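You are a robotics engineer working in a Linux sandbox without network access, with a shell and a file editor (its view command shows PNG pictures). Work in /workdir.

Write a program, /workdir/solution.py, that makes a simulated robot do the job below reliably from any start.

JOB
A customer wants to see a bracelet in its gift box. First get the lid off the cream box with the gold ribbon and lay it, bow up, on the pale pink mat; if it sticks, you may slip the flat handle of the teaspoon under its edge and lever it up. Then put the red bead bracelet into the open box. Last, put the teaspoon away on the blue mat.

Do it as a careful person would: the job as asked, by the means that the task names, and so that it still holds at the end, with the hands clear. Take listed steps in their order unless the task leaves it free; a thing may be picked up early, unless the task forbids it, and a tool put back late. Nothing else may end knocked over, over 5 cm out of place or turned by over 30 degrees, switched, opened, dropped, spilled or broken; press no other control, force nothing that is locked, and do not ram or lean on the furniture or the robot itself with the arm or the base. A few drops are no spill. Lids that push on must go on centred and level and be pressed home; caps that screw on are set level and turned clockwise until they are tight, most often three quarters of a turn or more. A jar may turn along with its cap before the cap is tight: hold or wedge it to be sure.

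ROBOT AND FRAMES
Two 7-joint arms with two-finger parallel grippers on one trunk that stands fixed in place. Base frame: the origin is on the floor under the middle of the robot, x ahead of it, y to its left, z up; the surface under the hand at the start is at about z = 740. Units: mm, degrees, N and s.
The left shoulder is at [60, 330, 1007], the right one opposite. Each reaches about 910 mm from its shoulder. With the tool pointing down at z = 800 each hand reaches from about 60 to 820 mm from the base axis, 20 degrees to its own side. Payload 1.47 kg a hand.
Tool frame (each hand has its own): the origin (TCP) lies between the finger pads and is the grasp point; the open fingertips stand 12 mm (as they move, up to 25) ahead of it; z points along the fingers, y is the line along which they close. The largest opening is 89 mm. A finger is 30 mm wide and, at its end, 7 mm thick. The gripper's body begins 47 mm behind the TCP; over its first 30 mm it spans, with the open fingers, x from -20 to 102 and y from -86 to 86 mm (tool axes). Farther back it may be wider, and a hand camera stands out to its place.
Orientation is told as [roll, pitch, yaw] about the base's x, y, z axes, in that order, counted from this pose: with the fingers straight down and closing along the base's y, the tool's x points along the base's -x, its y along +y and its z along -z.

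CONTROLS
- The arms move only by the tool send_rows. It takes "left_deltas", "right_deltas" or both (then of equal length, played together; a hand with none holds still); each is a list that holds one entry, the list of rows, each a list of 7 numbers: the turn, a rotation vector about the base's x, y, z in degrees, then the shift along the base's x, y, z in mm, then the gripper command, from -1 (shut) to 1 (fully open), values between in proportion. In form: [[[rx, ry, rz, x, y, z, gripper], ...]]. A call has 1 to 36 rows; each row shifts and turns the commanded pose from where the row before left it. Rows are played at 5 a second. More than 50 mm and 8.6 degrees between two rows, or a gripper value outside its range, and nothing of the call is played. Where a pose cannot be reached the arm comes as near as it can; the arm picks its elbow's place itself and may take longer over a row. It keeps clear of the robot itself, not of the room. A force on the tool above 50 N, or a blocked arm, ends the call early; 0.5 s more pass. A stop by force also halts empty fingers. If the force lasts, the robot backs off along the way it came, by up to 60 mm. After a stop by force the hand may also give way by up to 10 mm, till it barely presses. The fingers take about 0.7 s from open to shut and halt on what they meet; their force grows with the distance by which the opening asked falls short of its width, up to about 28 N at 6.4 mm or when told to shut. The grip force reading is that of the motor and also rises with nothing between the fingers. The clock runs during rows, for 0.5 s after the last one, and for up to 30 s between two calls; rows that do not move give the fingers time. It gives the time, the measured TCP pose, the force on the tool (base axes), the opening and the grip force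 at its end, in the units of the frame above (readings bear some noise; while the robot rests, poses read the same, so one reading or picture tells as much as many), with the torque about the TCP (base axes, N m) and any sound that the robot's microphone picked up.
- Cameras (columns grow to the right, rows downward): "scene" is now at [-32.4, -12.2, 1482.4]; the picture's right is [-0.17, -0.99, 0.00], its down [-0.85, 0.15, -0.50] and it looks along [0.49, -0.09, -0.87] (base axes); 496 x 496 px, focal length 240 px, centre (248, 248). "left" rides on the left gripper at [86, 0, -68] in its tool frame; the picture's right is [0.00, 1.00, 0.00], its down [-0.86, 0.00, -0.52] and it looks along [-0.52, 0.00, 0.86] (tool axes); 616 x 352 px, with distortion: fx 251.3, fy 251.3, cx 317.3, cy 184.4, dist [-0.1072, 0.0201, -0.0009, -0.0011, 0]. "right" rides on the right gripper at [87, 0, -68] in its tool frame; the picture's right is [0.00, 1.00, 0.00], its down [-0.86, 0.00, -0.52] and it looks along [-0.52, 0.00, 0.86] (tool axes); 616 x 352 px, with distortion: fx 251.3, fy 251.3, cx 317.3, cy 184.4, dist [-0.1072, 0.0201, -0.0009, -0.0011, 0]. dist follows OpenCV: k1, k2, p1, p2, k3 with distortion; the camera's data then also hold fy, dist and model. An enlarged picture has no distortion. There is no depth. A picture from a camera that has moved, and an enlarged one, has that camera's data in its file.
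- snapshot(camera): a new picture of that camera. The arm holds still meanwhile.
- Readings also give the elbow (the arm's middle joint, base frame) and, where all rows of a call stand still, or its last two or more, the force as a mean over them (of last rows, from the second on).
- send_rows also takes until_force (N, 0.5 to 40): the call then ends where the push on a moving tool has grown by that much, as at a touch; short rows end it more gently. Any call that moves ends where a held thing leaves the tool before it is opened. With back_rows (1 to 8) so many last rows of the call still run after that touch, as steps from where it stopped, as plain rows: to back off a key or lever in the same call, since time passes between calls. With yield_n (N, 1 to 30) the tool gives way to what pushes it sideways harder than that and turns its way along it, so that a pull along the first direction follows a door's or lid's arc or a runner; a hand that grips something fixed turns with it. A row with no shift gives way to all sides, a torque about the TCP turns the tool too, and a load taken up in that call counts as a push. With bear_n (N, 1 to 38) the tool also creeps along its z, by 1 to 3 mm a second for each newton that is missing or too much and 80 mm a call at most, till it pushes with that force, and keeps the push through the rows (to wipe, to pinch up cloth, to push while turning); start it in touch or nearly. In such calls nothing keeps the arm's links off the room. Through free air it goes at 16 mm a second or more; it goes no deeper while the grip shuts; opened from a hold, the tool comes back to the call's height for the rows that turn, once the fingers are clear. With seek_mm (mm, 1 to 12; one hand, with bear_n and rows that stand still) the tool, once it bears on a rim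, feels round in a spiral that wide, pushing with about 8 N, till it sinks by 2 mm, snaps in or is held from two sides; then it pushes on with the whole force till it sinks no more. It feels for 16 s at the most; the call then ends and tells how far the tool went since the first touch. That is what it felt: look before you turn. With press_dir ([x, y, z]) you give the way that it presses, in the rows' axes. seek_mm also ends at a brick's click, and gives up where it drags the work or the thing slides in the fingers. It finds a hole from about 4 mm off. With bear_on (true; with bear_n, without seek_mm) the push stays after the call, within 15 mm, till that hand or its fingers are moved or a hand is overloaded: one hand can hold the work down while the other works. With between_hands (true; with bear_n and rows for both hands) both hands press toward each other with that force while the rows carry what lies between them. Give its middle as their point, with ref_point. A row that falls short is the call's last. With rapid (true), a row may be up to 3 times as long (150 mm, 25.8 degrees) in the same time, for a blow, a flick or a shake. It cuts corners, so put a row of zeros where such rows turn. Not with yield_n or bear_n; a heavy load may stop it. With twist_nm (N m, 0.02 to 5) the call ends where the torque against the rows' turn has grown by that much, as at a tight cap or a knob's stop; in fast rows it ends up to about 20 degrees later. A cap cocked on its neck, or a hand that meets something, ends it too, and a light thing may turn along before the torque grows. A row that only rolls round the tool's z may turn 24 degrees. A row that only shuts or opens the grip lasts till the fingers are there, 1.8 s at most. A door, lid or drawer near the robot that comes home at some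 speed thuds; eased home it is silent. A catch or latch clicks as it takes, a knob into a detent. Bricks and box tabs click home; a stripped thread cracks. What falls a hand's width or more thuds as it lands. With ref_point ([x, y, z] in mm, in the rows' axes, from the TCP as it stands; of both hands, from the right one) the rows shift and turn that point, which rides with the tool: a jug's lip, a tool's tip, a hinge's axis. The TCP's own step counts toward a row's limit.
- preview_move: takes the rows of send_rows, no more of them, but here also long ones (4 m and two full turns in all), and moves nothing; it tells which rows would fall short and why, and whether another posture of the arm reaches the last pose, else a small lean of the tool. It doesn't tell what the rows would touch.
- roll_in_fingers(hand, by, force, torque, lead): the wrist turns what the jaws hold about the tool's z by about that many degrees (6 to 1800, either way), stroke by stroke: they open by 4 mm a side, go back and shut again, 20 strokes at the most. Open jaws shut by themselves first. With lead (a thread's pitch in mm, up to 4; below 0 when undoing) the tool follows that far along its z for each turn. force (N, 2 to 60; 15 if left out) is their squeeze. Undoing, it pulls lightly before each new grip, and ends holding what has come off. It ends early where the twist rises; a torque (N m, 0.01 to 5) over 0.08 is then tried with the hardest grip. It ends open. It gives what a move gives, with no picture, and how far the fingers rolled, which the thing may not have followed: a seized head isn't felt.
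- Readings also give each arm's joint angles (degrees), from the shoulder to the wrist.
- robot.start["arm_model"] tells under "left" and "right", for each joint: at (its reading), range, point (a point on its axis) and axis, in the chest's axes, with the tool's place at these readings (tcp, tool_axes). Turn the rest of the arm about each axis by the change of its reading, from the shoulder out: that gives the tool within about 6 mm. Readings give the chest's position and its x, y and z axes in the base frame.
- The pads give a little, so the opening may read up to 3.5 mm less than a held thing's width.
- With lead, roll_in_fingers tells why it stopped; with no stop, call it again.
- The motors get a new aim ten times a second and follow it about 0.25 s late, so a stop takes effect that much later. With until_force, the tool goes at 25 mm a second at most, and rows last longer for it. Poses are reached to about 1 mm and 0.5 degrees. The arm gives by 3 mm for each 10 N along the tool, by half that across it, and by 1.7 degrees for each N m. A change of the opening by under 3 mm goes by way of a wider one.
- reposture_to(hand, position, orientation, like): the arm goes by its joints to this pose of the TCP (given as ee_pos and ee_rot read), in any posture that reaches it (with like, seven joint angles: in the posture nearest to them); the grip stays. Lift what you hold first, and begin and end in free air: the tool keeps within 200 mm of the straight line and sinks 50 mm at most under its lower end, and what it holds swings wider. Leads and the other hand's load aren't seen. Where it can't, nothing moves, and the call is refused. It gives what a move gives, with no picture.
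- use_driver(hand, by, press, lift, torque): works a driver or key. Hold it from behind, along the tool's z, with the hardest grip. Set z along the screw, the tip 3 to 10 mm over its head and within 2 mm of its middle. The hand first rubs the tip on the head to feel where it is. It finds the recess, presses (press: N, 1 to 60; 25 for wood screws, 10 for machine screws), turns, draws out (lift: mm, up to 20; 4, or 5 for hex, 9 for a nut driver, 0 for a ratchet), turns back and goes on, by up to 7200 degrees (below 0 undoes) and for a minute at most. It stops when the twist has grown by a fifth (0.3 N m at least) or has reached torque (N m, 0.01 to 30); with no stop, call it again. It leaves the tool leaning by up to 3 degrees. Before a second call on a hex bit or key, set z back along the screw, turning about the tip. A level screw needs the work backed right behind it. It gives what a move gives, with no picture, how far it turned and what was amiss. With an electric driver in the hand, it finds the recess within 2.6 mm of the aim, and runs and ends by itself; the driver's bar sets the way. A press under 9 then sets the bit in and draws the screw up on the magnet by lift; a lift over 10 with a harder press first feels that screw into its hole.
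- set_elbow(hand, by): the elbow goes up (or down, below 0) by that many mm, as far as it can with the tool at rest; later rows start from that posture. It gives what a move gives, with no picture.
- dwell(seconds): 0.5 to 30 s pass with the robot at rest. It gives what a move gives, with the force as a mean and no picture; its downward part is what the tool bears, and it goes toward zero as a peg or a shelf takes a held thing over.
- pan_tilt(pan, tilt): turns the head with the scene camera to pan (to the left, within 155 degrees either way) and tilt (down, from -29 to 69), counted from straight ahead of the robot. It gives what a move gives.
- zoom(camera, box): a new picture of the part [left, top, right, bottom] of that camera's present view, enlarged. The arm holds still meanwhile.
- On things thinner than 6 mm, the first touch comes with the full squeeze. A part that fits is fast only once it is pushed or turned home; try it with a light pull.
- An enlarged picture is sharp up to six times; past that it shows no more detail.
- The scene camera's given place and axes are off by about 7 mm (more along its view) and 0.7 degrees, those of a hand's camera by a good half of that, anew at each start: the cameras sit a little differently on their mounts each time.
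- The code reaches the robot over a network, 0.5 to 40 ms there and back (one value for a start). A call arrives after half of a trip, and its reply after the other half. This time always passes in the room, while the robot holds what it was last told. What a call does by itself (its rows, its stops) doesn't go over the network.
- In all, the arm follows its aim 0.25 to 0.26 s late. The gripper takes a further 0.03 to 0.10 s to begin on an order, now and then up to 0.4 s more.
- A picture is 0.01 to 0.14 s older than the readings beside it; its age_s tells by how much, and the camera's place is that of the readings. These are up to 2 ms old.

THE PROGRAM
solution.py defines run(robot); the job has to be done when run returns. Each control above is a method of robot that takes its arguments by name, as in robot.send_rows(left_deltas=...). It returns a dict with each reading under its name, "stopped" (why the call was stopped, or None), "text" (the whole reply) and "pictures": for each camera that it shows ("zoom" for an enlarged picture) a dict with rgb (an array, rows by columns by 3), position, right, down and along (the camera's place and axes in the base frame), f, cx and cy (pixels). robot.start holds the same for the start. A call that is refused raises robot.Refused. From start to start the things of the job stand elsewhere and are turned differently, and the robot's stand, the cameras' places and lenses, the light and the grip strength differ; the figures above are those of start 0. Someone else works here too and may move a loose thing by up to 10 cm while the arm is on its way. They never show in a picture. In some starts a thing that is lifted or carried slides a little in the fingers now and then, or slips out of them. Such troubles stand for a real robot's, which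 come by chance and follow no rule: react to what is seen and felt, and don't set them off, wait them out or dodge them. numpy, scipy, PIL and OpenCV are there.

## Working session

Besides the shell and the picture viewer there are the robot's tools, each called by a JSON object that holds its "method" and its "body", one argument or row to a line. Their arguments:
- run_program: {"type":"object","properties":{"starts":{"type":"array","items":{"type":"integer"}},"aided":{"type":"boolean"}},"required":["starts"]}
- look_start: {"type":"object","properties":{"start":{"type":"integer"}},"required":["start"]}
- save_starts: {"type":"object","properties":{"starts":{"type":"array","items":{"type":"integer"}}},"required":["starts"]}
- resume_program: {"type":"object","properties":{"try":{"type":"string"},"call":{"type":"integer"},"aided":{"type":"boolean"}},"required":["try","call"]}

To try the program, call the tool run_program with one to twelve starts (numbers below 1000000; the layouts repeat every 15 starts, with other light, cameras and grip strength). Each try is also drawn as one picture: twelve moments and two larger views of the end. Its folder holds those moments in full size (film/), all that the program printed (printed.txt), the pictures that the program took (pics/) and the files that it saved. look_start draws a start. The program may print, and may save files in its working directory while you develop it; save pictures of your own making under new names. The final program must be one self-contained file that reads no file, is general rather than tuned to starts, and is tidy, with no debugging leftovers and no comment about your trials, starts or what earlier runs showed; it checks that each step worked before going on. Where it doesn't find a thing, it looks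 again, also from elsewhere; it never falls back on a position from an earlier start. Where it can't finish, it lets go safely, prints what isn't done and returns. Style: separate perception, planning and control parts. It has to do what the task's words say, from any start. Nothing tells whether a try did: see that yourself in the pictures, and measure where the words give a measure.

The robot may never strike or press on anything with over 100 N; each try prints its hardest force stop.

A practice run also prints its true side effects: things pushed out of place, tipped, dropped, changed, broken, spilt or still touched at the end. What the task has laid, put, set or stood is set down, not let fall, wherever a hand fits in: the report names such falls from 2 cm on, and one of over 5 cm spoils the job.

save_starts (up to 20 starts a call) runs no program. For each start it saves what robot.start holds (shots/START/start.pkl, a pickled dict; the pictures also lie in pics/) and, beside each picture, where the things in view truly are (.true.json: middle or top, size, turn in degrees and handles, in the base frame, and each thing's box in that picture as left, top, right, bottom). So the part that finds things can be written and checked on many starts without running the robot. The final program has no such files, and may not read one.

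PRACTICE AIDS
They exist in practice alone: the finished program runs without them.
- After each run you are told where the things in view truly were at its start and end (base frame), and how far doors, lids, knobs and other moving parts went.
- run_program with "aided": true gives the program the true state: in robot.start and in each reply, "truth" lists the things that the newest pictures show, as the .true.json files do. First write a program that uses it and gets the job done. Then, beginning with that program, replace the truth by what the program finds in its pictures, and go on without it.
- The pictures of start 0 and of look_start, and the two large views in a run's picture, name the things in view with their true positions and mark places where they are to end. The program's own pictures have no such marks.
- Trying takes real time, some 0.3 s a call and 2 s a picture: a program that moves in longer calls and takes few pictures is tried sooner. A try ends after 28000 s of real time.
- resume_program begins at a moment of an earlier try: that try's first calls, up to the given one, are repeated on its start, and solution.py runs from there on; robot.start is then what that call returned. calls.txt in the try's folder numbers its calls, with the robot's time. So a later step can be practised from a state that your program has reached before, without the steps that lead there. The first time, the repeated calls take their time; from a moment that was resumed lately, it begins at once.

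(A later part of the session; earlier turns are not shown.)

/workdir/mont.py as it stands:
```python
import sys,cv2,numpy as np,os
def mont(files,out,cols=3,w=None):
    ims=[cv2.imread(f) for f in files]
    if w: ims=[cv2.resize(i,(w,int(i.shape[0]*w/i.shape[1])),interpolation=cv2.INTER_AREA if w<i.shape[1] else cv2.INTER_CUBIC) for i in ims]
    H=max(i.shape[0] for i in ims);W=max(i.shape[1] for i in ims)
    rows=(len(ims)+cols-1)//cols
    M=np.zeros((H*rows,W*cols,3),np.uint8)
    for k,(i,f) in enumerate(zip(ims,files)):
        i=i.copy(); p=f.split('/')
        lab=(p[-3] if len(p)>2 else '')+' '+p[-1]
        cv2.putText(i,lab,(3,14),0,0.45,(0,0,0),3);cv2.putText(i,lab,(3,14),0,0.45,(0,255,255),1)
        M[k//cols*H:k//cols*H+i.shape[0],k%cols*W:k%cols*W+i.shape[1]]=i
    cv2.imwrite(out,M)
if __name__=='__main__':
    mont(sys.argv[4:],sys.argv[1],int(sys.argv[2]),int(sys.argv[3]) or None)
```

{"method": "run_program", "body": {
  "starts": [2,3,7,16],
  "aided": true
}}

```text
start 2: the program ran to its end; ended at 31 s after 26 calls; force stops 0; side effects: gift box lid is still touched; picture: runs/011_start2/film.png
truly, at the start (base frame, mm): box lid middle [790.0, 0.0, 782.0], turned 90.0 degrees; pink bead mat middle [588.0, -398.0, 742.0], turned 89.0 degrees; red stock bracelet middle [605.0, 228.0, 744.0], turned -107.0 degrees; gift box middle [790.0, 0.0, 761.0], turned 90.0 degrees; bead spoon middle [466.0, 212.0, 747.0], turned 23.0 degrees; blue bead mat middle [558.0, -32.0, 742.0], turned 89.0 degrees; long ruler middle [520.0, -31.0, 745.0], turned 95.0 degrees; spring bead stopper middle [596.0, -127.0, 749.0], turned 45.0 degrees; short ruler middle [500.0, -385.0, 745.0], turned 88.0 degrees; spring bead stopper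 middle [637.0, -74.0, 749.0], turned 80.0 degrees; measuring jug middle [660.0, 440.0, 812.0], turned 30.0 degrees; purple bracelet middle [830.0, 195.0, 852.0], turned 90.0 degrees
truly, at the end (base frame, mm): box lid middle [665.0, -1.0, 823.0], turned 105.0 degrees; pink bead mat middle [588.0, -398.0, 742.0], turned 89.0 degrees; red stock bracelet middle [605.0, 228.0, 744.0], turned -107.0 degrees; gift box middle [790.0, 0.0, 761.0], turned 105.0 degrees; bead spoon middle [466.0, 212.0, 747.0], turned 23.0 degrees; blue bead mat middle [558.0, -32.0, 742.0], turned 89.0 degrees; spring bead stopper middle [637.0, -74.0, 749.0], turned 80.0 degrees; spring bead stopper middle [596.0, -127.0, 749.0], turned 45.0 degrees; long ruler middle [520.0, -31.0, 745.0], turned 95.0 degrees; purple bracelet middle [830.0, 195.0, 852.0], turned 90.0 degrees; bracelet arm middle [830.0, 170.0, 810.0], turned 90.0 degrees; far bead box lid middle [879.0, -210.0, 778.0], turned to -0.0 degrees (shut 0.0, open 115.0); far bead box middle [879.0, -209.0, 758.0], turned 90.0 degrees; teal jar cap middle [800.0, 350.0, 809.0], turned 90.0 degrees; teal bead jar middle [800.0, 350.0, 776.0], turned 90.0 degrees; short ruler middle [500.0, -385.0, 745.0], turned 88.0 degrees
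truly, parts that move: far bead box lid turns from 0 (shut) to 115 (open) degrees: -0 at the start, -0 to -0 on the way, -0 at the end; rear top drawer slides from 0 (shut) to 305 (open) mm: 0 at the start, 0 to 0 on the way, 0 at the end; near bead box lid turns from 0 (shut) to 115 (open) degrees: -0 at the start, -0 to -0 on the way, -0 at the end
4.   1.  53.  42.  43. -75.] []
 left t 10.6 [787.7, 6.4, 814.7] [-0.3, 38.1, 112.7] F [-0.1, 1.2, -0.1] M [0.0, 0.02, -0.04] w 47.6 gf 0.1 q [ 18.  64.   1.  53.  42.  43. -75.] []
 left t 12.1 [787.4, 6.2, 814.9] [0.0, 38.0, 113.2] F [-1.1, 1.0, 0.6] M [0.03, 0.05, -0.02] w 26.1 gf 0.0 q [ 18.  64.   0.  53.  42.  43. -75.] []
 left t 13.0 [787.5, 6.3, 814.9] [-0.1, 38.0, 113.1] F [0.3, 0.5, 0.1] M [0.05, -0.02, 0.0] w 17.9 gf 28.1 q [ 18.  64.   0.  53.  42.  43. -75.] []
   TRUE box lid ([790.0, 0.0, 782.0], 105.0, 0, [756.0, 808.0])
   TRUE gift box ([790.0, 0.0, 761.0], 105.0, 0, [740.0, 782.0])
   REL [-14.9   0.2  30.1] 0
 left t 15.1 [787.6, 5.9, 855.9] [0.0, 38.0, 113.1] F [0.7, 0.2, -0.7] M [0.01, 0.01, 0.01] w 17.9 gf 27.9 q [ 18.  61.  -0.  54.  40.  46. -72.] []
   TRUE box lid ([790.0, 0.0, 823.0], 105.0, 0, [797.0, 849.0])
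   TRUE gift box ([790.0, 0.0, 761.0], 105.0, 0, [740.0, 782.0])
   REL [-15.2   0.1  29.8] 0
 left t 17.0 [662.8, 5.7, 855.2] [-0.1, 38.1, 113.2] F [0.5, 0.0, -0.1] M [0.03, 0.05, 0.03] w 17.9 gf 28.1 q [ 21.  35.   4.  97.  53.  29. -86.] []
   TRUE box lid ([665.0, 0.0, 822.0], 105.0, 0, [796.0, 848.0])
   TRUE gift box ([790.0, 0.0, 761.0], 105.0, 0, [740.0, 782.0])
   REL [-15.7   0.3  29.9] 0
 left t 20.3 [594.9, -289.5, 830.6] [-0.4, 38.1, 129.5] F [0.4, 1.2, -0.8] M [0.03, 0.02, 0.03] w 17.9 gf 28.0 q [ 62.  62. -20.  62.  36.  21. -22.] []
   TRUE box lid ([599.0, -294.0, 798.0], 122.0, 0, [771.0, 824.0])
   TRUE gift box ([790.0, 0.0, 761.0], 105.0, 0, [740.0, 782.0])
   REL [-15.3  -0.1  29.4] 0
 left t 23.6 [662.0, 5.3, 854.8] [0.4, 37.9, 113.5] F [-0.4, 0.9, 0.0] M [0.02, 0.0, -0.02] w 17.9 gf 28.0 q [ 21.  35.   4.  97.  52.  29. -86.] []
   TRUE box lid ([665.0, -1.0, 822.0], 105.0, 0, [795.0, 848.0])
   TRUE gift box ([790.0, 0.0, 761.0], 105.0, 0, [740.0, 782.0])
   REL [-14.6  -0.4  30.2] 0
 left t 27.4 [595.3, -288.6, 829.2] [0.1, 37.9, 129.7] F [0.4, -0.8, 0.2] M [-0.01, 0.01, -0.04] w 17.9 gf 27.4 q [ 62.  63. -20.  62.  37.  22. -22.] []
   TRUE box lid ([600.0, -294.0, 796.0], 122.0, 0, [770.0, 823.0])
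   TRUE gift box ([790.0, 0.0, 761.0], 105.0, 0, [740.0, 782.0])
   REL [-14.7  -0.2  30.6] 0
 left t 30.6 [662.4, 5.0, 856.4] [-0.2, 38.1, 113.0] F [-1.2, 0.3, 0.1] M [0.04, -0.01, 0.03] w 17.9 gf 28.0 q [ 21.  35.   4.  97.  53.  29. -86.] []
   TRUE box lid ([665.0, -1.0, 823.0], 105.0, 0, [797.0, 850.0])
   TRUE gift box ([790.0, 0.0, 761.0], 105.0, 0, [740.0, 782.0])
   REL [-15.5   0.1  30.3] 0

start 3: the program ran to its end; ended at 30 s after 26 calls; force stops 0; side effects: gift box lid is still touched; picture: runs/011_start3/film.png
truly, at the start (base frame, mm): box lid middle [790.0, 50.0, 782.0], turned 90.0 degrees; pink bead mat middle [588.0, -348.0, 742.0], turned 89.0 degrees; red stock bracelet middle [716.0, 266.0, 744.0], turned -22.0 degrees; gift box middle [790.0, 50.0, 761.0], turned 90.0 degrees; bead spoon middle [476.0, 260.0, 747.0], turned 29.0 degrees; blue bead mat middle [558.0, 18.0, 742.0], turned 89.0 degrees; spring bead stopper middle [596.0, -77.0, 749.0], turned 45.0 degrees; long ruler middle [520.0, 19.0, 745.0], turned 95.0 degrees; short ruler middle [500.0, -335.0, 745.0], turned 88.0 degrees; spring bead stopper middle [637.0, -24.0, 749.0], turned 80.0 degrees; measuring jug middle [660.0, 490.0, 812.0], turned 30.0 degrees
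truly, at the end (base frame, mm): box lid middle [665.0, 54.0, 814.0], turned 105.0 degrees; pink bead mat middle [588.0, -348.0, 742.0], turned 89.0 degrees; red stock bracelet middle [716.0, 266.0, 744.0], turned -22.0 degrees; gift box middle [790.0, 50.0, 761.0], turned 104.0 degrees; bead spoon middle [476.0, 260.0, 747.0], turned 29.0 degrees; blue bead mat middle [558.0, 18.0, 742.0], turned 89.0 degrees; spring bead stopper middle [637.0, -24.0, 749.0], turned 80.0 degrees; spring bead stopper middle [596.0, -77.0, 749.0], turned 45.0 degrees; long ruler middle [520.0, 19.0, 745.0], turned 95.0 degrees; purple bracelet middle [830.0, 245.0, 852.0], turned 90.0 degrees; bracelet arm middle [830.0, 220.0, 810.0], turned 90.0 degrees; far bead box lid middle [879.0, -160.0, 778.0], turned to -0.0 degrees (shut 0.0, open 115.0); far bead box middle [879.0, -159.0, 758.0], turned 90.0 degrees; teal jar cap middle [800.0, 400.0, 809.0], turned 90.0 degrees; teal bead jar middle [800.0, 400.0, 776.0], turned 90.0 degrees; short ruler middle [500.0, -335.0, 745.0], turned 88.0 degrees
truly, parts that move: far bead box lid turns from 0 (shut) to 115 (open) degrees: -0 at the start, -0 to -0 on the way, -0 at the end; rear top drawer slides from 0 (shut) to 305 (open) mm: 0 at the start, 0 to 0 on the way, 0 at the end; near bead box lid turns from 0 (shut) to 115 (open) degrees: -0 at the start, -0 to -0 on the way, -0 at the end
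5. -81.] []
 left t 11.4 [787.1, 55.8, 813.9] [0.0, 38.1, 113.0] F [-0.1, 0.1, 0.0] M [-0.01, -0.02, 0.02] w 47.5 gf 0.0 q [ 15.  60.  -1.  60.  46.  44. -82.] []
 left t 12.4 [787.3, 56.5, 814.2] [-0.3, 37.7, 112.8] F [0.0, 0.9, 0.1] M [0.0, 0.04, -0.03] w 25.9 gf 0.3 q [ 15.  60.  -1.  60.  46.  44. -82.] []
 left t 13.5 [787.5, 56.1, 815.0] [-0.2, 38.0, 112.7] F [0.1, -0.5, 1.2] M [0.03, 0.02, 0.01] w 18.1 gf 27.7 q [ 15.  60.  -1.  60.  46.  44. -82.] []
   TRUE box lid ([790.0, 49.0, 782.0], 105.0, 0, [756.0, 808.0])
   TRUE gift box ([790.0, 49.0, 761.0], 104.0, 0, [740.0, 782.0])
   REL [-14.4   0.5  30.6] 0
 left t 15.6 [787.4, 56.3, 854.1] [-0.3, 37.9, 112.6] F [0.4, 0.4, -0.4] M [0.03, 0.02, -0.01] w 18.1 gf 28.3 q [ 15.  56.  -2.  60.  44.  47. -79.] []
   TRUE box lid ([790.0, 50.0, 821.0], 105.0, 0, [795.0, 847.0])
   TRUE gift box ([790.0, 50.0, 761.0], 104.0, 0, [740.0, 782.0])
   REL [-15.    0.2  30.3] 0
 left t 17.6 [661.9, 57.4, 853.5] [-0.3, 38.0, 112.6] F [0.2, 0.0, -0.3] M [0.01, 0.02, -0.01] w 18.1 gf 28.1 q [ 17.  32.   2. 102.  56.  32. -93.] []
   TRUE box lid ([665.0, 51.0, 820.0], 105.0, 0, [794.0, 846.0])
   TRUE gift box ([790.0, 50.0, 761.0], 104.0, 0, [740.0, 782.0])
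   REL [-15.   -0.2  30.8] 0
 left t 20.7 [595.0, -240.8, 829.7] [0.0, 37.7, 130.2] F [0.6, 0.8, 0.9] M [-0.03, 0.06, 0.0] w 18.1 gf 28.0 q [ 60.  54. -17.  77.  41.  16. -31.] []
   TRUE box lid ([599.0, -246.0, 796.0], 122.0, 0, [770.0, 823.0])
   TRUE gift box ([790.0, 50.0, 761.0], 104.0, 0, [740.0, 782.0])
   REL [-15.4   0.3  30.7] 0
 left t 24.0 [661.5, 55.0, 855.1] [0.4, 38.3, 113.3] F [-0.6, 0.7, 0.2] M [-0.03, -0.02, 0.01] w 18.1 gf 28.0 q [ 16.  32.   4. 101.  56.  32. -92.] []
   TRUE box lid ([664.0, 48.0, 822.0], 105.0, 1, [795.0, 849.0])
   TRUE gift box ([790.0, 50.0, 761.0], 104.0, 0, [740.0, 782.0])
   REL [-14.7   0.3  30.6] 1
 left t 27.1 [594.7, -237.5, 827.4] [-0.4, 37.7, 129.4] F [0.4, -0.1, -1.2] M [-0.02, 0.01, -0.01] w 18.1 gf 27.6 q [ 60.  54. -16.  77.  42.  15. -33.] []
   TRUE box lid ([598.0, -241.0, 791.0], 122.0, 1, [764.0, 818.0])
   TRUE gift box ([790.0, 50.0, 761.0], 104.0, 0, [740.0, 782.0])
   REL [-18.5  -0.1  31.7] 1
 left t 30.4 [663.8, 54.4, 854.4] [0.2, 38.2, 113.2] F [-0.1, 0.2, -0.2] M [0.04, 0.0, 0.03] w 18.1 gf 26.7 q [ 17.  32.   3. 101.  55.  32. -92.] []
   TRUE box lid ([665.0, 54.0, 814.0], 105.0, 3, [784.0, 843.0])
   TRUE gift box ([790.0, 50.0, 761.0], 104.0, 0, [740.0, 782.0])
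   REL [-24.3  -1.1  32.3] 3

start 7: the program ran to its end; ended at 32 s after 26 calls; force stops 0; side effects: gift box lid is still touched; picture: runs/011_start7/film.png
truly, at the start (base frame, mm): box lid middle [740.0, 100.0, 782.0], turned 90.0 degrees; pink bead mat middle [538.0, -298.0, 742.0], turned 88.0 degrees; red stock bracelet middle [645.0, 329.0, 744.0], turned 101.0 degrees; gift box middle [740.0, 100.0, 761.0], turned 90.0 degrees; bead spoon middle [394.0, 329.0, 747.0], turned 140.0 degrees; blue bead mat middle [508.0, 68.0, 742.0], turned 89.0 degrees; spring bead stopper middle [546.0, -27.0, 749.0], turned 45.0 degrees; short ruler middle [450.0, -286.0, 745.0], turned 88.0 degrees; long ruler middle [470.0, 68.0, 745.0], turned 95.0 degrees; spring bead stopper middle [587.0, 26.0, 749.0], turned 80.0 degrees; measuring jug middle [610.0, 540.0, 812.0], turned 30.0 degrees; purple bracelet middle [780.0, 295.0, 852.0], turned 90.0 degrees; teal jar cap middle [750.0, 450.0, 809.0], turned 90.0 degrees; bracelet arm middle [780.0, 270.0, 810.0], turned 90.0 degrees; teal bead jar middle [750.0, 450.0, 776.0], turned 90.0 degrees; far bead box lid middle [829.0, -110.0, 778.0], turned to -0.0 degrees (shut 0.0, open 115.0)
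truly, at the end (base frame, mm): box lid middle [614.0, 107.0, 816.0], turned 105.0 degrees; pink bead mat middle [538.0, -298.0, 742.0], turned 88.0 degrees; red stock bracelet middle [645.0, 329.0, 744.0], turned 101.0 degrees; gift box middle [739.0, 100.0, 761.0], turned 106.0 degrees; bead spoon middle [394.0, 329.0, 747.0], turned 140.0 degrees; blue bead mat middle [508.0, 68.0, 742.0], turned 89.0 degrees; spring bead stopper middle [587.0, 26.0, 749.0], turned 80.0 degrees; long ruler middle [470.0, 68.0, 745.0], turned 95.0 degrees; spring bead stopper middle [546.0, -27.0, 749.0], turned 45.0 degrees; purple bracelet middle [780.0, 295.0, 852.0], turned 90.0 degrees; bracelet arm middle [780.0, 270.0, 810.0], turned 90.0 degrees; wire script pendant middle [516.0, -531.0, 1108.0], turned 90.0 degrees; far bead box lid middle [829.0, -110.0, 778.0], turned to -0.0 degrees (shut 0.0, open 115.0); far bead box middle [829.0, -109.0, 758.0], turned 90.0 degrees; beaded tassel earring middle [491.0, -561.0, 832.0], turned 90.0 degrees; branch earring stand middle [482.0, -537.0, 966.0], turned 90.0 degrees
truly, parts that move: far bead box lid turns from 0 (shut) to 115 (open) degrees: -0 at the start, -0 to -0 on the way, -0 at the end; rear top drawer slides from 0 (shut) to 305 (open) mm: 0 at the start, 0 to 0 on the way, 0 at the end; near bead box lid turns from 0 (shut) to 115 (open) degrees: -0 at the start, -0 to -0 on the way, -0 at the end
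 [-0.1, 37.6, 112.8] F [-0.7, -0.4, 0.6] M [-0.01, -0.01, 0.0] w 47.8 gf 0.0 q [ 25.  48. -19.  82.  67.  47. -99.] []
 left t 13.4 [737.6, 105.8, 814.4] [-0.1, 37.6, 112.8] F [-0.5, -0.5, 0.7] M [0.0, -0.03, -0.04] w 26.1 gf 0.8 q [ 25.  48. -19.  81.  67.  47. -98.] []
 left t 14.3 [737.5, 106.3, 814.7] [-0.1, 37.6, 113.2] F [-0.6, 0.7, 0.9] M [-0.03, 0.0, -0.04] w 17.7 gf 27.9 q [ 25.  48. -19.  82.  67.  47. -98.] []
   TRUE box lid ([740.0, 100.0, 782.0], 106.0, 0, [756.0, 808.0])
   TRUE gift box ([740.0, 101.0, 761.0], 105.0, 0, [740.0, 782.0])
   REL [-14.6   0.2  30. ] 0
 left t 16.4 [736.1, 105.7, 855.2] [-0.2, 37.6, 113.2] F [-0.1, 0.1, -0.1] M [-0.01, 0.02, 0.02] w 17.7 gf 28.1 q [ 26.  44. -20.  83.  64.  49. -95.] []
   TRUE box lid ([739.0, 100.0, 822.0], 106.0, 0, [796.0, 848.0])
   TRUE gift box ([739.0, 100.0, 761.0], 106.0, 0, [740.0, 782.0])
   REL [-15.2  -0.3  30.2] 0
 left t 18.4 [611.0, 106.7, 855.2] [-0.2, 37.7, 113.2] F [-0.6, 0.2, -0.4] M [0.01, 0.01, -0.02] w 17.7 gf 27.8 q [  34.   23.  -19.  115.   70.   38. -105.] []
   TRUE box lid ([613.0, 101.0, 822.0], 106.0, 0, [796.0, 848.0])
   TRUE gift box ([739.0, 100.0, 761.0], 106.0, 0, [740.0, 782.0])
   REL [-15.5   0.5  30. ] 0
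 left t 22.5 [545.3, -190.2, 830.1] [-0.1, 38.1, 129.5] F [0.3, 0.1, -0.4] M [-0.02, 0.0, 0.0] w 17.7 gf 28.1 q [ 66.  42. -18.  96.  62.   9. -53.] []
   TRUE box lid ([549.0, -195.0, 797.0], 122.0, 0, [771.0, 824.0])
   TRUE gift box ([739.0, 100.0, 761.0], 106.0, 0, [740.0, 782.0])
   REL [-15.7   0.3  29.8] 0
 left t 25.7 [610.6, 106.1, 853.9] [0.3, 37.9, 113.3] F [0.3, 0.8, -0.4] M [0.01, -0.02, 0.0] w 17.7 gf 27.4 q [  32.   23.  -17.  115.   69.   38. -105.] []
   TRUE box lid ([613.0, 100.0, 821.0], 106.0, 0, [795.0, 848.0])
   TRUE gift box ([739.0, 100.0, 761.0], 106.0, 0, [740.0, 782.0])
   REL [-15.    0.1  30. ] 0
 left t 29.0 [545.0, -192.2, 831.4] [-0.2, 38.4, 129.7] F [-0.2, -0.3, -1.2] M [-0.01, -0.03, 0.0] w 17.7 gf 28.1 q [ 68.  43. -20.  96.  64.  10. -53.] []
   TRUE box lid ([549.0, -197.0, 799.0], 122.0, 1, [772.0, 825.0])
   TRUE gift box ([739.0, 100.0, 761.0], 106.0, 0, [740.0, 782.0])
   REL [-15.2   0.1  29.3] 1
 left t 32.1 [612.9, 109.5, 853.7] [0.0, 37.6, 113.2] F [0.2, 0.3, 0.1] M [0.04, -0.01, 0.03] w 17.7 gf 28.2 q [  31.   23.  -17.  115.   68.   37. -105.] []
   TRUE box lid ([614.0, 107.0, 816.0], 105.0, 2, [787.0, 845.0])
   TRUE gift box ([739.0, 100.0, 761.0], 106.0, 0, [740.0, 782.0])
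   REL [-20.8  -0.   31.5] 2

start 16: the program ran to its end; ended at 31 s after 26 calls; force stops 0; side effects: gift box lid is still touched; picture: runs/011_start16/film.png
truly, at the start (base frame, mm): box lid middle [590.0, 50.0, 782.0], turned 90.0 degrees; pink bead mat middle [388.0, -348.0, 742.0], turned 88.0 degrees; red stock bracelet middle [453.0, 275.0, 744.0], turned -56.0 degrees; gift box middle [590.0, 50.0, 761.0], turned 90.0 degrees; bead spoon middle [270.0, 277.0, 747.0], turned 7.0 degrees; blue bead mat middle [358.0, 18.0, 742.0], turned 89.0 degrees; spring bead stopper middle [396.0, -77.0, 749.0], turned 45.0 degrees; spring bead stopper middle [437.0, -24.0, 749.0], turned 80.0 degrees; purple bracelet middle [630.0, 245.0, 852.0], turned 90.0 degrees; long ruler middle [320.0, 18.0, 745.0], turned 95.0 degrees; far bead box lid middle [679.0, -160.0, 778.0], turned to -0.0 degrees (shut 0.0, open 115.0); bracelet arm middle [630.0, 220.0, 810.0], turned 90.0 degrees; far bead box middle [679.0, -159.0, 758.0], turned 90.0 degrees; teal jar cap middle [600.0, 400.0, 809.0], turned 90.0 degrees; measuring jug middle [460.0, 490.0, 812.0], turned 30.0 degrees; teal bead jar middle [600.0, 400.0, 776.0], turned 90.0 degrees
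truly, at the end (base frame, mm): box lid middle [462.0, 51.0, 817.0], turned 113.0 degrees; pink bead mat middle [388.0, -348.0, 742.0], turned 88.0 degrees; red stock bracelet middle [453.0, 275.0, 744.0], turned -56.0 degrees; gift box middle [590.0, 50.0, 761.0], turned 104.0 degrees; bead spoon middle [270.0, 277.0, 747.0], turned 7.0 degrees; blue bead mat middle [358.0, 18.0, 742.0], turned 89.0 degrees; spring bead stopper middle [437.0, -24.0, 749.0], turned 80.0 degrees; long ruler middle [320.0, 18.0, 745.0], turned 95.0 degrees; spring bead stopper middle [396.0, -77.0, 749.0], turned 45.0 degrees; purple bracelet middle [630.0, 245.0, 852.0], turned 90.0 degrees; bracelet arm middle [630.0, 220.0, 810.0], turned 90.0 degrees; far bead box lid middle [679.0, -160.0, 778.0], turned to -0.0 degrees (shut 0.0, open 115.0); far bead box middle [679.0, -159.0, 758.0], turned 90.0 degrees; beaded tassel earring middle [341.0, -611.0, 832.0], turned 90.0 degrees; short ruler middle [300.0, -336.0, 745.0], turned 88.0 degrees; square shouldered easel middle [431.0, -732.0, 1000.0], turned 66.0 degrees
truly, parts that move: far bead box lid turns from 0 (shut) to 115 (open) degrees: -0 at the start, -0 to -0 on the way, -0 at the end; rear top drawer slides from 0 (shut) to 305 (open) mm: 0 at the start, 0 to 0 on the way, 0 at the end; near bead box lid turns from 0 (shut) to 115 (open) degrees: -0 at the start, -0 to -0 on the way, -0 at the end
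2, 112.9] F [0.0, -0.1, 0.1] M [-0.04, 0.01, -0.02] w 48.4 gf 0.1 q [  47.   28.  -27.  116.   83.   36. -111.] []
 left t 12.9 [586.9, 55.4, 815.9] [-0.2, 38.2, 112.8] F [0.2, 0.8, 1.2] M [0.0, -0.01, 0.01] w 26.3 gf 0.5 q [  47.   28.  -27.  116.   83.   36. -111.] []
 left t 14.0 [587.5, 55.8, 816.7] [0.0, 37.9, 113.0] F [-0.3, -0.4, 3.0] M [0.04, 0.02, -0.05] w 17.9 gf 27.8 q [  47.   28.  -27.  116.   83.   36. -110.] []
   TRUE box lid ([590.0, 50.0, 782.0], 105.0, 0, [756.0, 808.0])
   TRUE gift box ([590.0, 50.0, 761.0], 103.0, 0, [740.0, 782.0])
   REL [-16.3  -0.   31.3] 0
 left t 16.1 [587.3, 55.6, 854.7] [0.0, 37.9, 113.0] F [-0.9, -0.1, 0.0] M [0.0, -0.01, -0.03] w 17.9 gf 28.4 q [  50.   24.  -30.  116.   76.   37. -104.] []
   TRUE box lid ([590.0, 50.0, 820.0], 105.0, 0, [794.0, 846.0])
   TRUE gift box ([590.0, 50.0, 761.0], 104.0, 0, [740.0, 782.0])
   REL [-16.4  -0.3  31.2] 0
 left t 18.0 [461.4, 55.4, 855.7] [0.0, 37.9, 113.0] F [0.6, 0.2, 0.4] M [0.0, -0.01, -0.03] w 17.9 gf 27.6 q [  57.    4.  -25.  140.   82.   22. -109.] []
   TRUE box lid ([464.0, 49.0, 821.0], 105.0, 0, [795.0, 847.0])
   TRUE gift box ([590.0, 50.0, 761.0], 104.0, 0, [740.0, 782.0])
   REL [-15.9   0.1  31.6] 0
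 left t 21.1 [395.8, -239.5, 829.0] [-0.6, 38.1, 129.9] F [0.1, 0.0, -0.1] M [-0.01, -0.01, -0.01] w 17.9 gf 28.0 q [ 94.  40. -30. 108.  64.   2. -37.] []
   TRUE box lid ([400.0, -244.0, 794.0], 122.0, 0, [768.0, 821.0])
   TRUE gift box ([590.0, 50.0, 761.0], 104.0, 0, [740.0, 782.0])
   REL [-16.8  -0.   31.3] 0
 left t 24.3 [462.1, 54.7, 856.8] [0.9, 37.7, 113.2] F [0.7, -0.1, -0.8] M [0.01, 0.01, -0.01] w 16.9 gf 27.9 q [  50.    4.  -19.  140.   80.   23. -107.] []
   TRUE box lid ([463.0, 50.0, 819.0], 110.0, 3, [789.0, 850.0])
   TRUE gift box ([590.0, 50.0, 761.0], 104.0, 0, [740.0, 782.0])
   REL [-19.4   0.5  32.8] 3
 left t 28.2 [394.2, -238.6, 827.1] [-0.3, 38.1, 129.6] F [0.3, -0.5, -1.1] M [-0.01, 0.04, -0.01] w 16.9 gf 27.8 q [ 92.  39. -27. 108.  64.   1. -38.] []
   TRUE box lid ([397.0, -243.0, 790.0], 127.0, 2, [760.0, 819.0])
   TRUE gift box ([590.0, 50.0, 761.0], 104.0, 0, [740.0, 782.0])
   REL [-18.8   0.8  32.4] 2
 left t 31.4 [460.6, 56.2, 857.4] [0.1, 37.8, 113.5] F [-0.3, -0.4, -1.1] M [0.01, -0.02, 0.0] w 15.7 gf 28.2 q [  43.    3.  -11.  140.   81.   21. -108.] []
   TRUE box lid ([462.0, 51.0, 817.0], 113.0, 3, [789.0, 846.0])
   TRUE gift box ([590.0, 50.0, 761.0], 104.0, 0, [740.0, 782.0])
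   REL [-20.6   0.7  35.2] 3
```

```bash
cd /workdir; P=runs/011_start2/pics; ls $P | grep png | tr '\n' ' '; Q=runs/011_start16/pics; python3 mont.py pics/m.png 3 0 $(ls $P/*zoom.png | head -5) $(ls $P/*scene.png | tail -1)  $(ls $Q/*zoom.png | tail -2) $(ls $Q/*scene.png | tail -1)
```

```text
000_left.png 000_right.png 000_scene.png 006_zoom.png 007_zoom.png 011_zoom.png 012_zoom.png 015_zoom.png 017_zoom.png 020_zoom.png 022_zoom.png 023_scene.png 025_zoom.png 028_zoom.png 030_zoom.png 
```

View /workdir/pics/m.png

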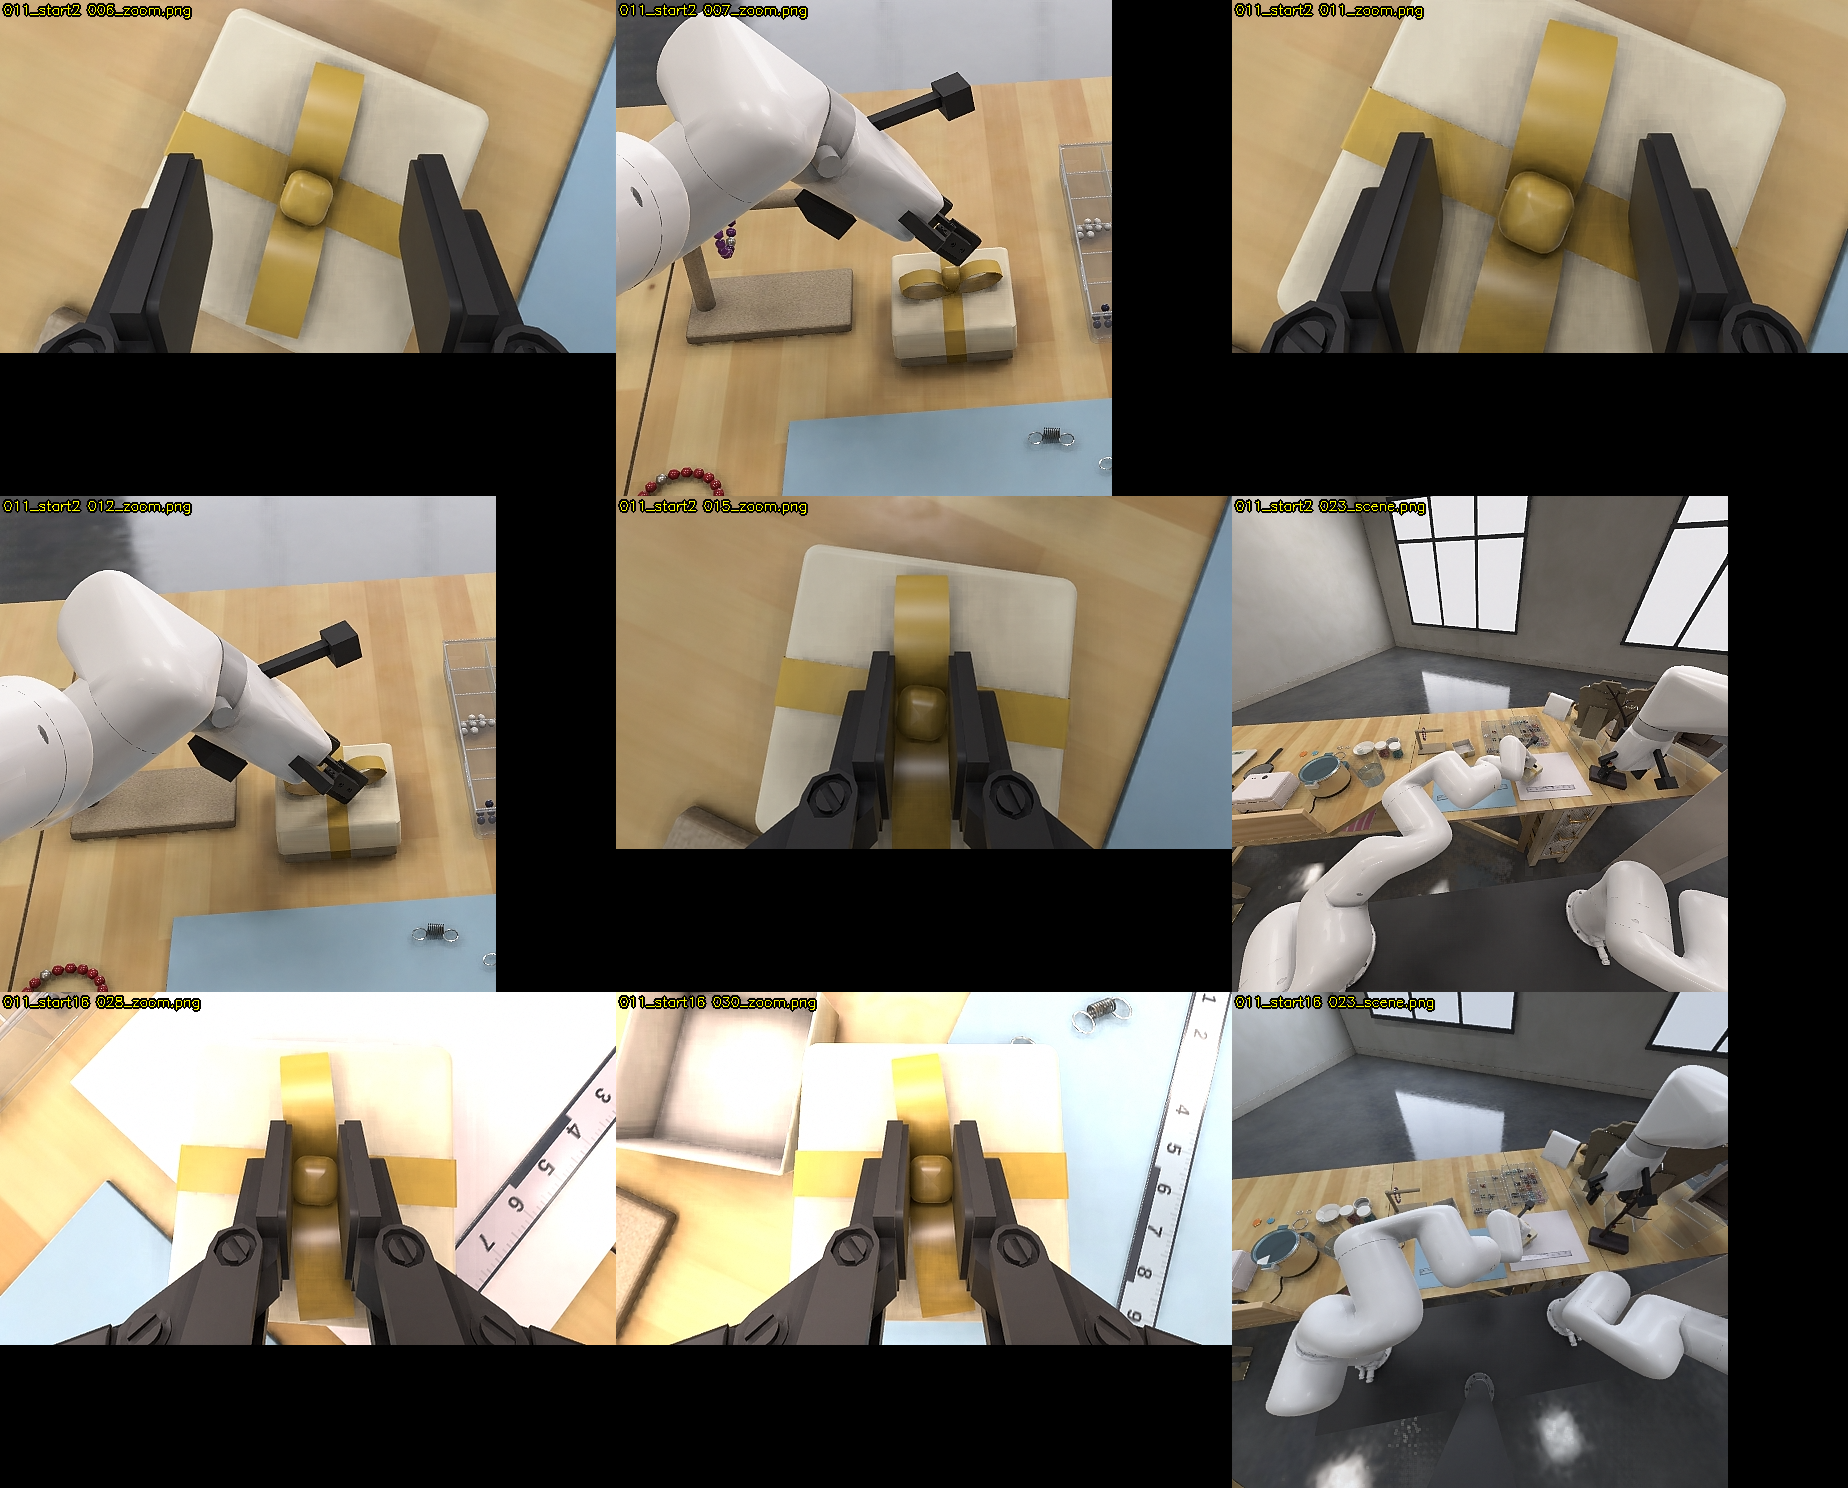

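{"method": "save_starts", "body": {
  "starts": [15,16,17,18,19,20,21,22,23,24,25,26,27,28,29,30,31,32,33,34]
}}

```text
shots/15: start.pkl, pics/000_scene.true.json, pics/000_right.true.json, pics/000_left.true.json
shots/16: start.pkl, pics/000_scene.true.json, pics/000_right.true.json, pics/000_left.true.json
shots/17: start.pkl, pics/000_scene.true.json, pics/000_right.true.json, pics/000_left.true.json
shots/18: start.pkl, pics/000_scene.true.json, pics/000_right.true.json, pics/000_left.true.json
shots/19: start.pkl, pics/000_scene.true.json, pics/000_right.true.json, pics/000_left.true.json
shots/20: start.pkl, pics/000_scene.true.json, pics/000_right.true.json, pics/000_left.true.json
shots/21: start.pkl, pics/000_scene.true.json, pics/000_right.true.json, pics/000_left.true.json
shots/22: start.pkl, pics/000_scene.true.json, pics/000_right.true.json, pics/000_left.true.json
shots/23: start.pkl, pics/000_scene.true.json, pics/000_right.true.json, pics/000_left.true.json
shots/24: start.pkl, pics/000_scene.true.json, pics/000_right.true.json, pics/000_left.true.json
shots/25: start.pkl, pics/000_scene.true.json, pics/000_right.true.json, pics/000_left.true.json
shots/26: start.pkl, pics/000_scene.true.json, pics/000_right.true.json, pics/000_left.true.json
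shots/27: start.pkl, pics/000_scene.true.json, pics/000_right.true.json, pics/000_left.true.json
shots/28: start.pkl, pics/000_scene.true.json, pics/000_right.true.json, pics/000_left.true.json
shots/29: start.pkl, pics/000_scene.true.json, pics/000_right.true.json, pics/000_left.true.json
shots/30: start.pkl, pics/000_scene.true.json, pics/000_right.true.json, pics/000_left.true.json
shots/31: start.pkl, pics/000_scene.true.json, pics/000_right.true.json, pics/000_left.true.json
shots/32: start.pkl, pics/000_scene.true.json, pics/000_right.true.json, pics/000_left.true.json
shots/33: start.pkl, pics/000_scene.true.json, pics/000_right.true.json, pics/000_left.true.json
shots/34: start.pkl, pics/000_scene.true.json, pics/000_right.true.json, pics/000_left.true.json
```

```bash
cd /workdir; python3 mont.py pics/m.png 5 390 $(for s in $(seq 0 34); do echo shots/$s/pics/000_left.png; done); python3 mont.py pics/m2.png 5 390 $(for s in $(seq 0 34); do echo shots/$s/pics/000_right.png; done)
```

```text
(no output)
```

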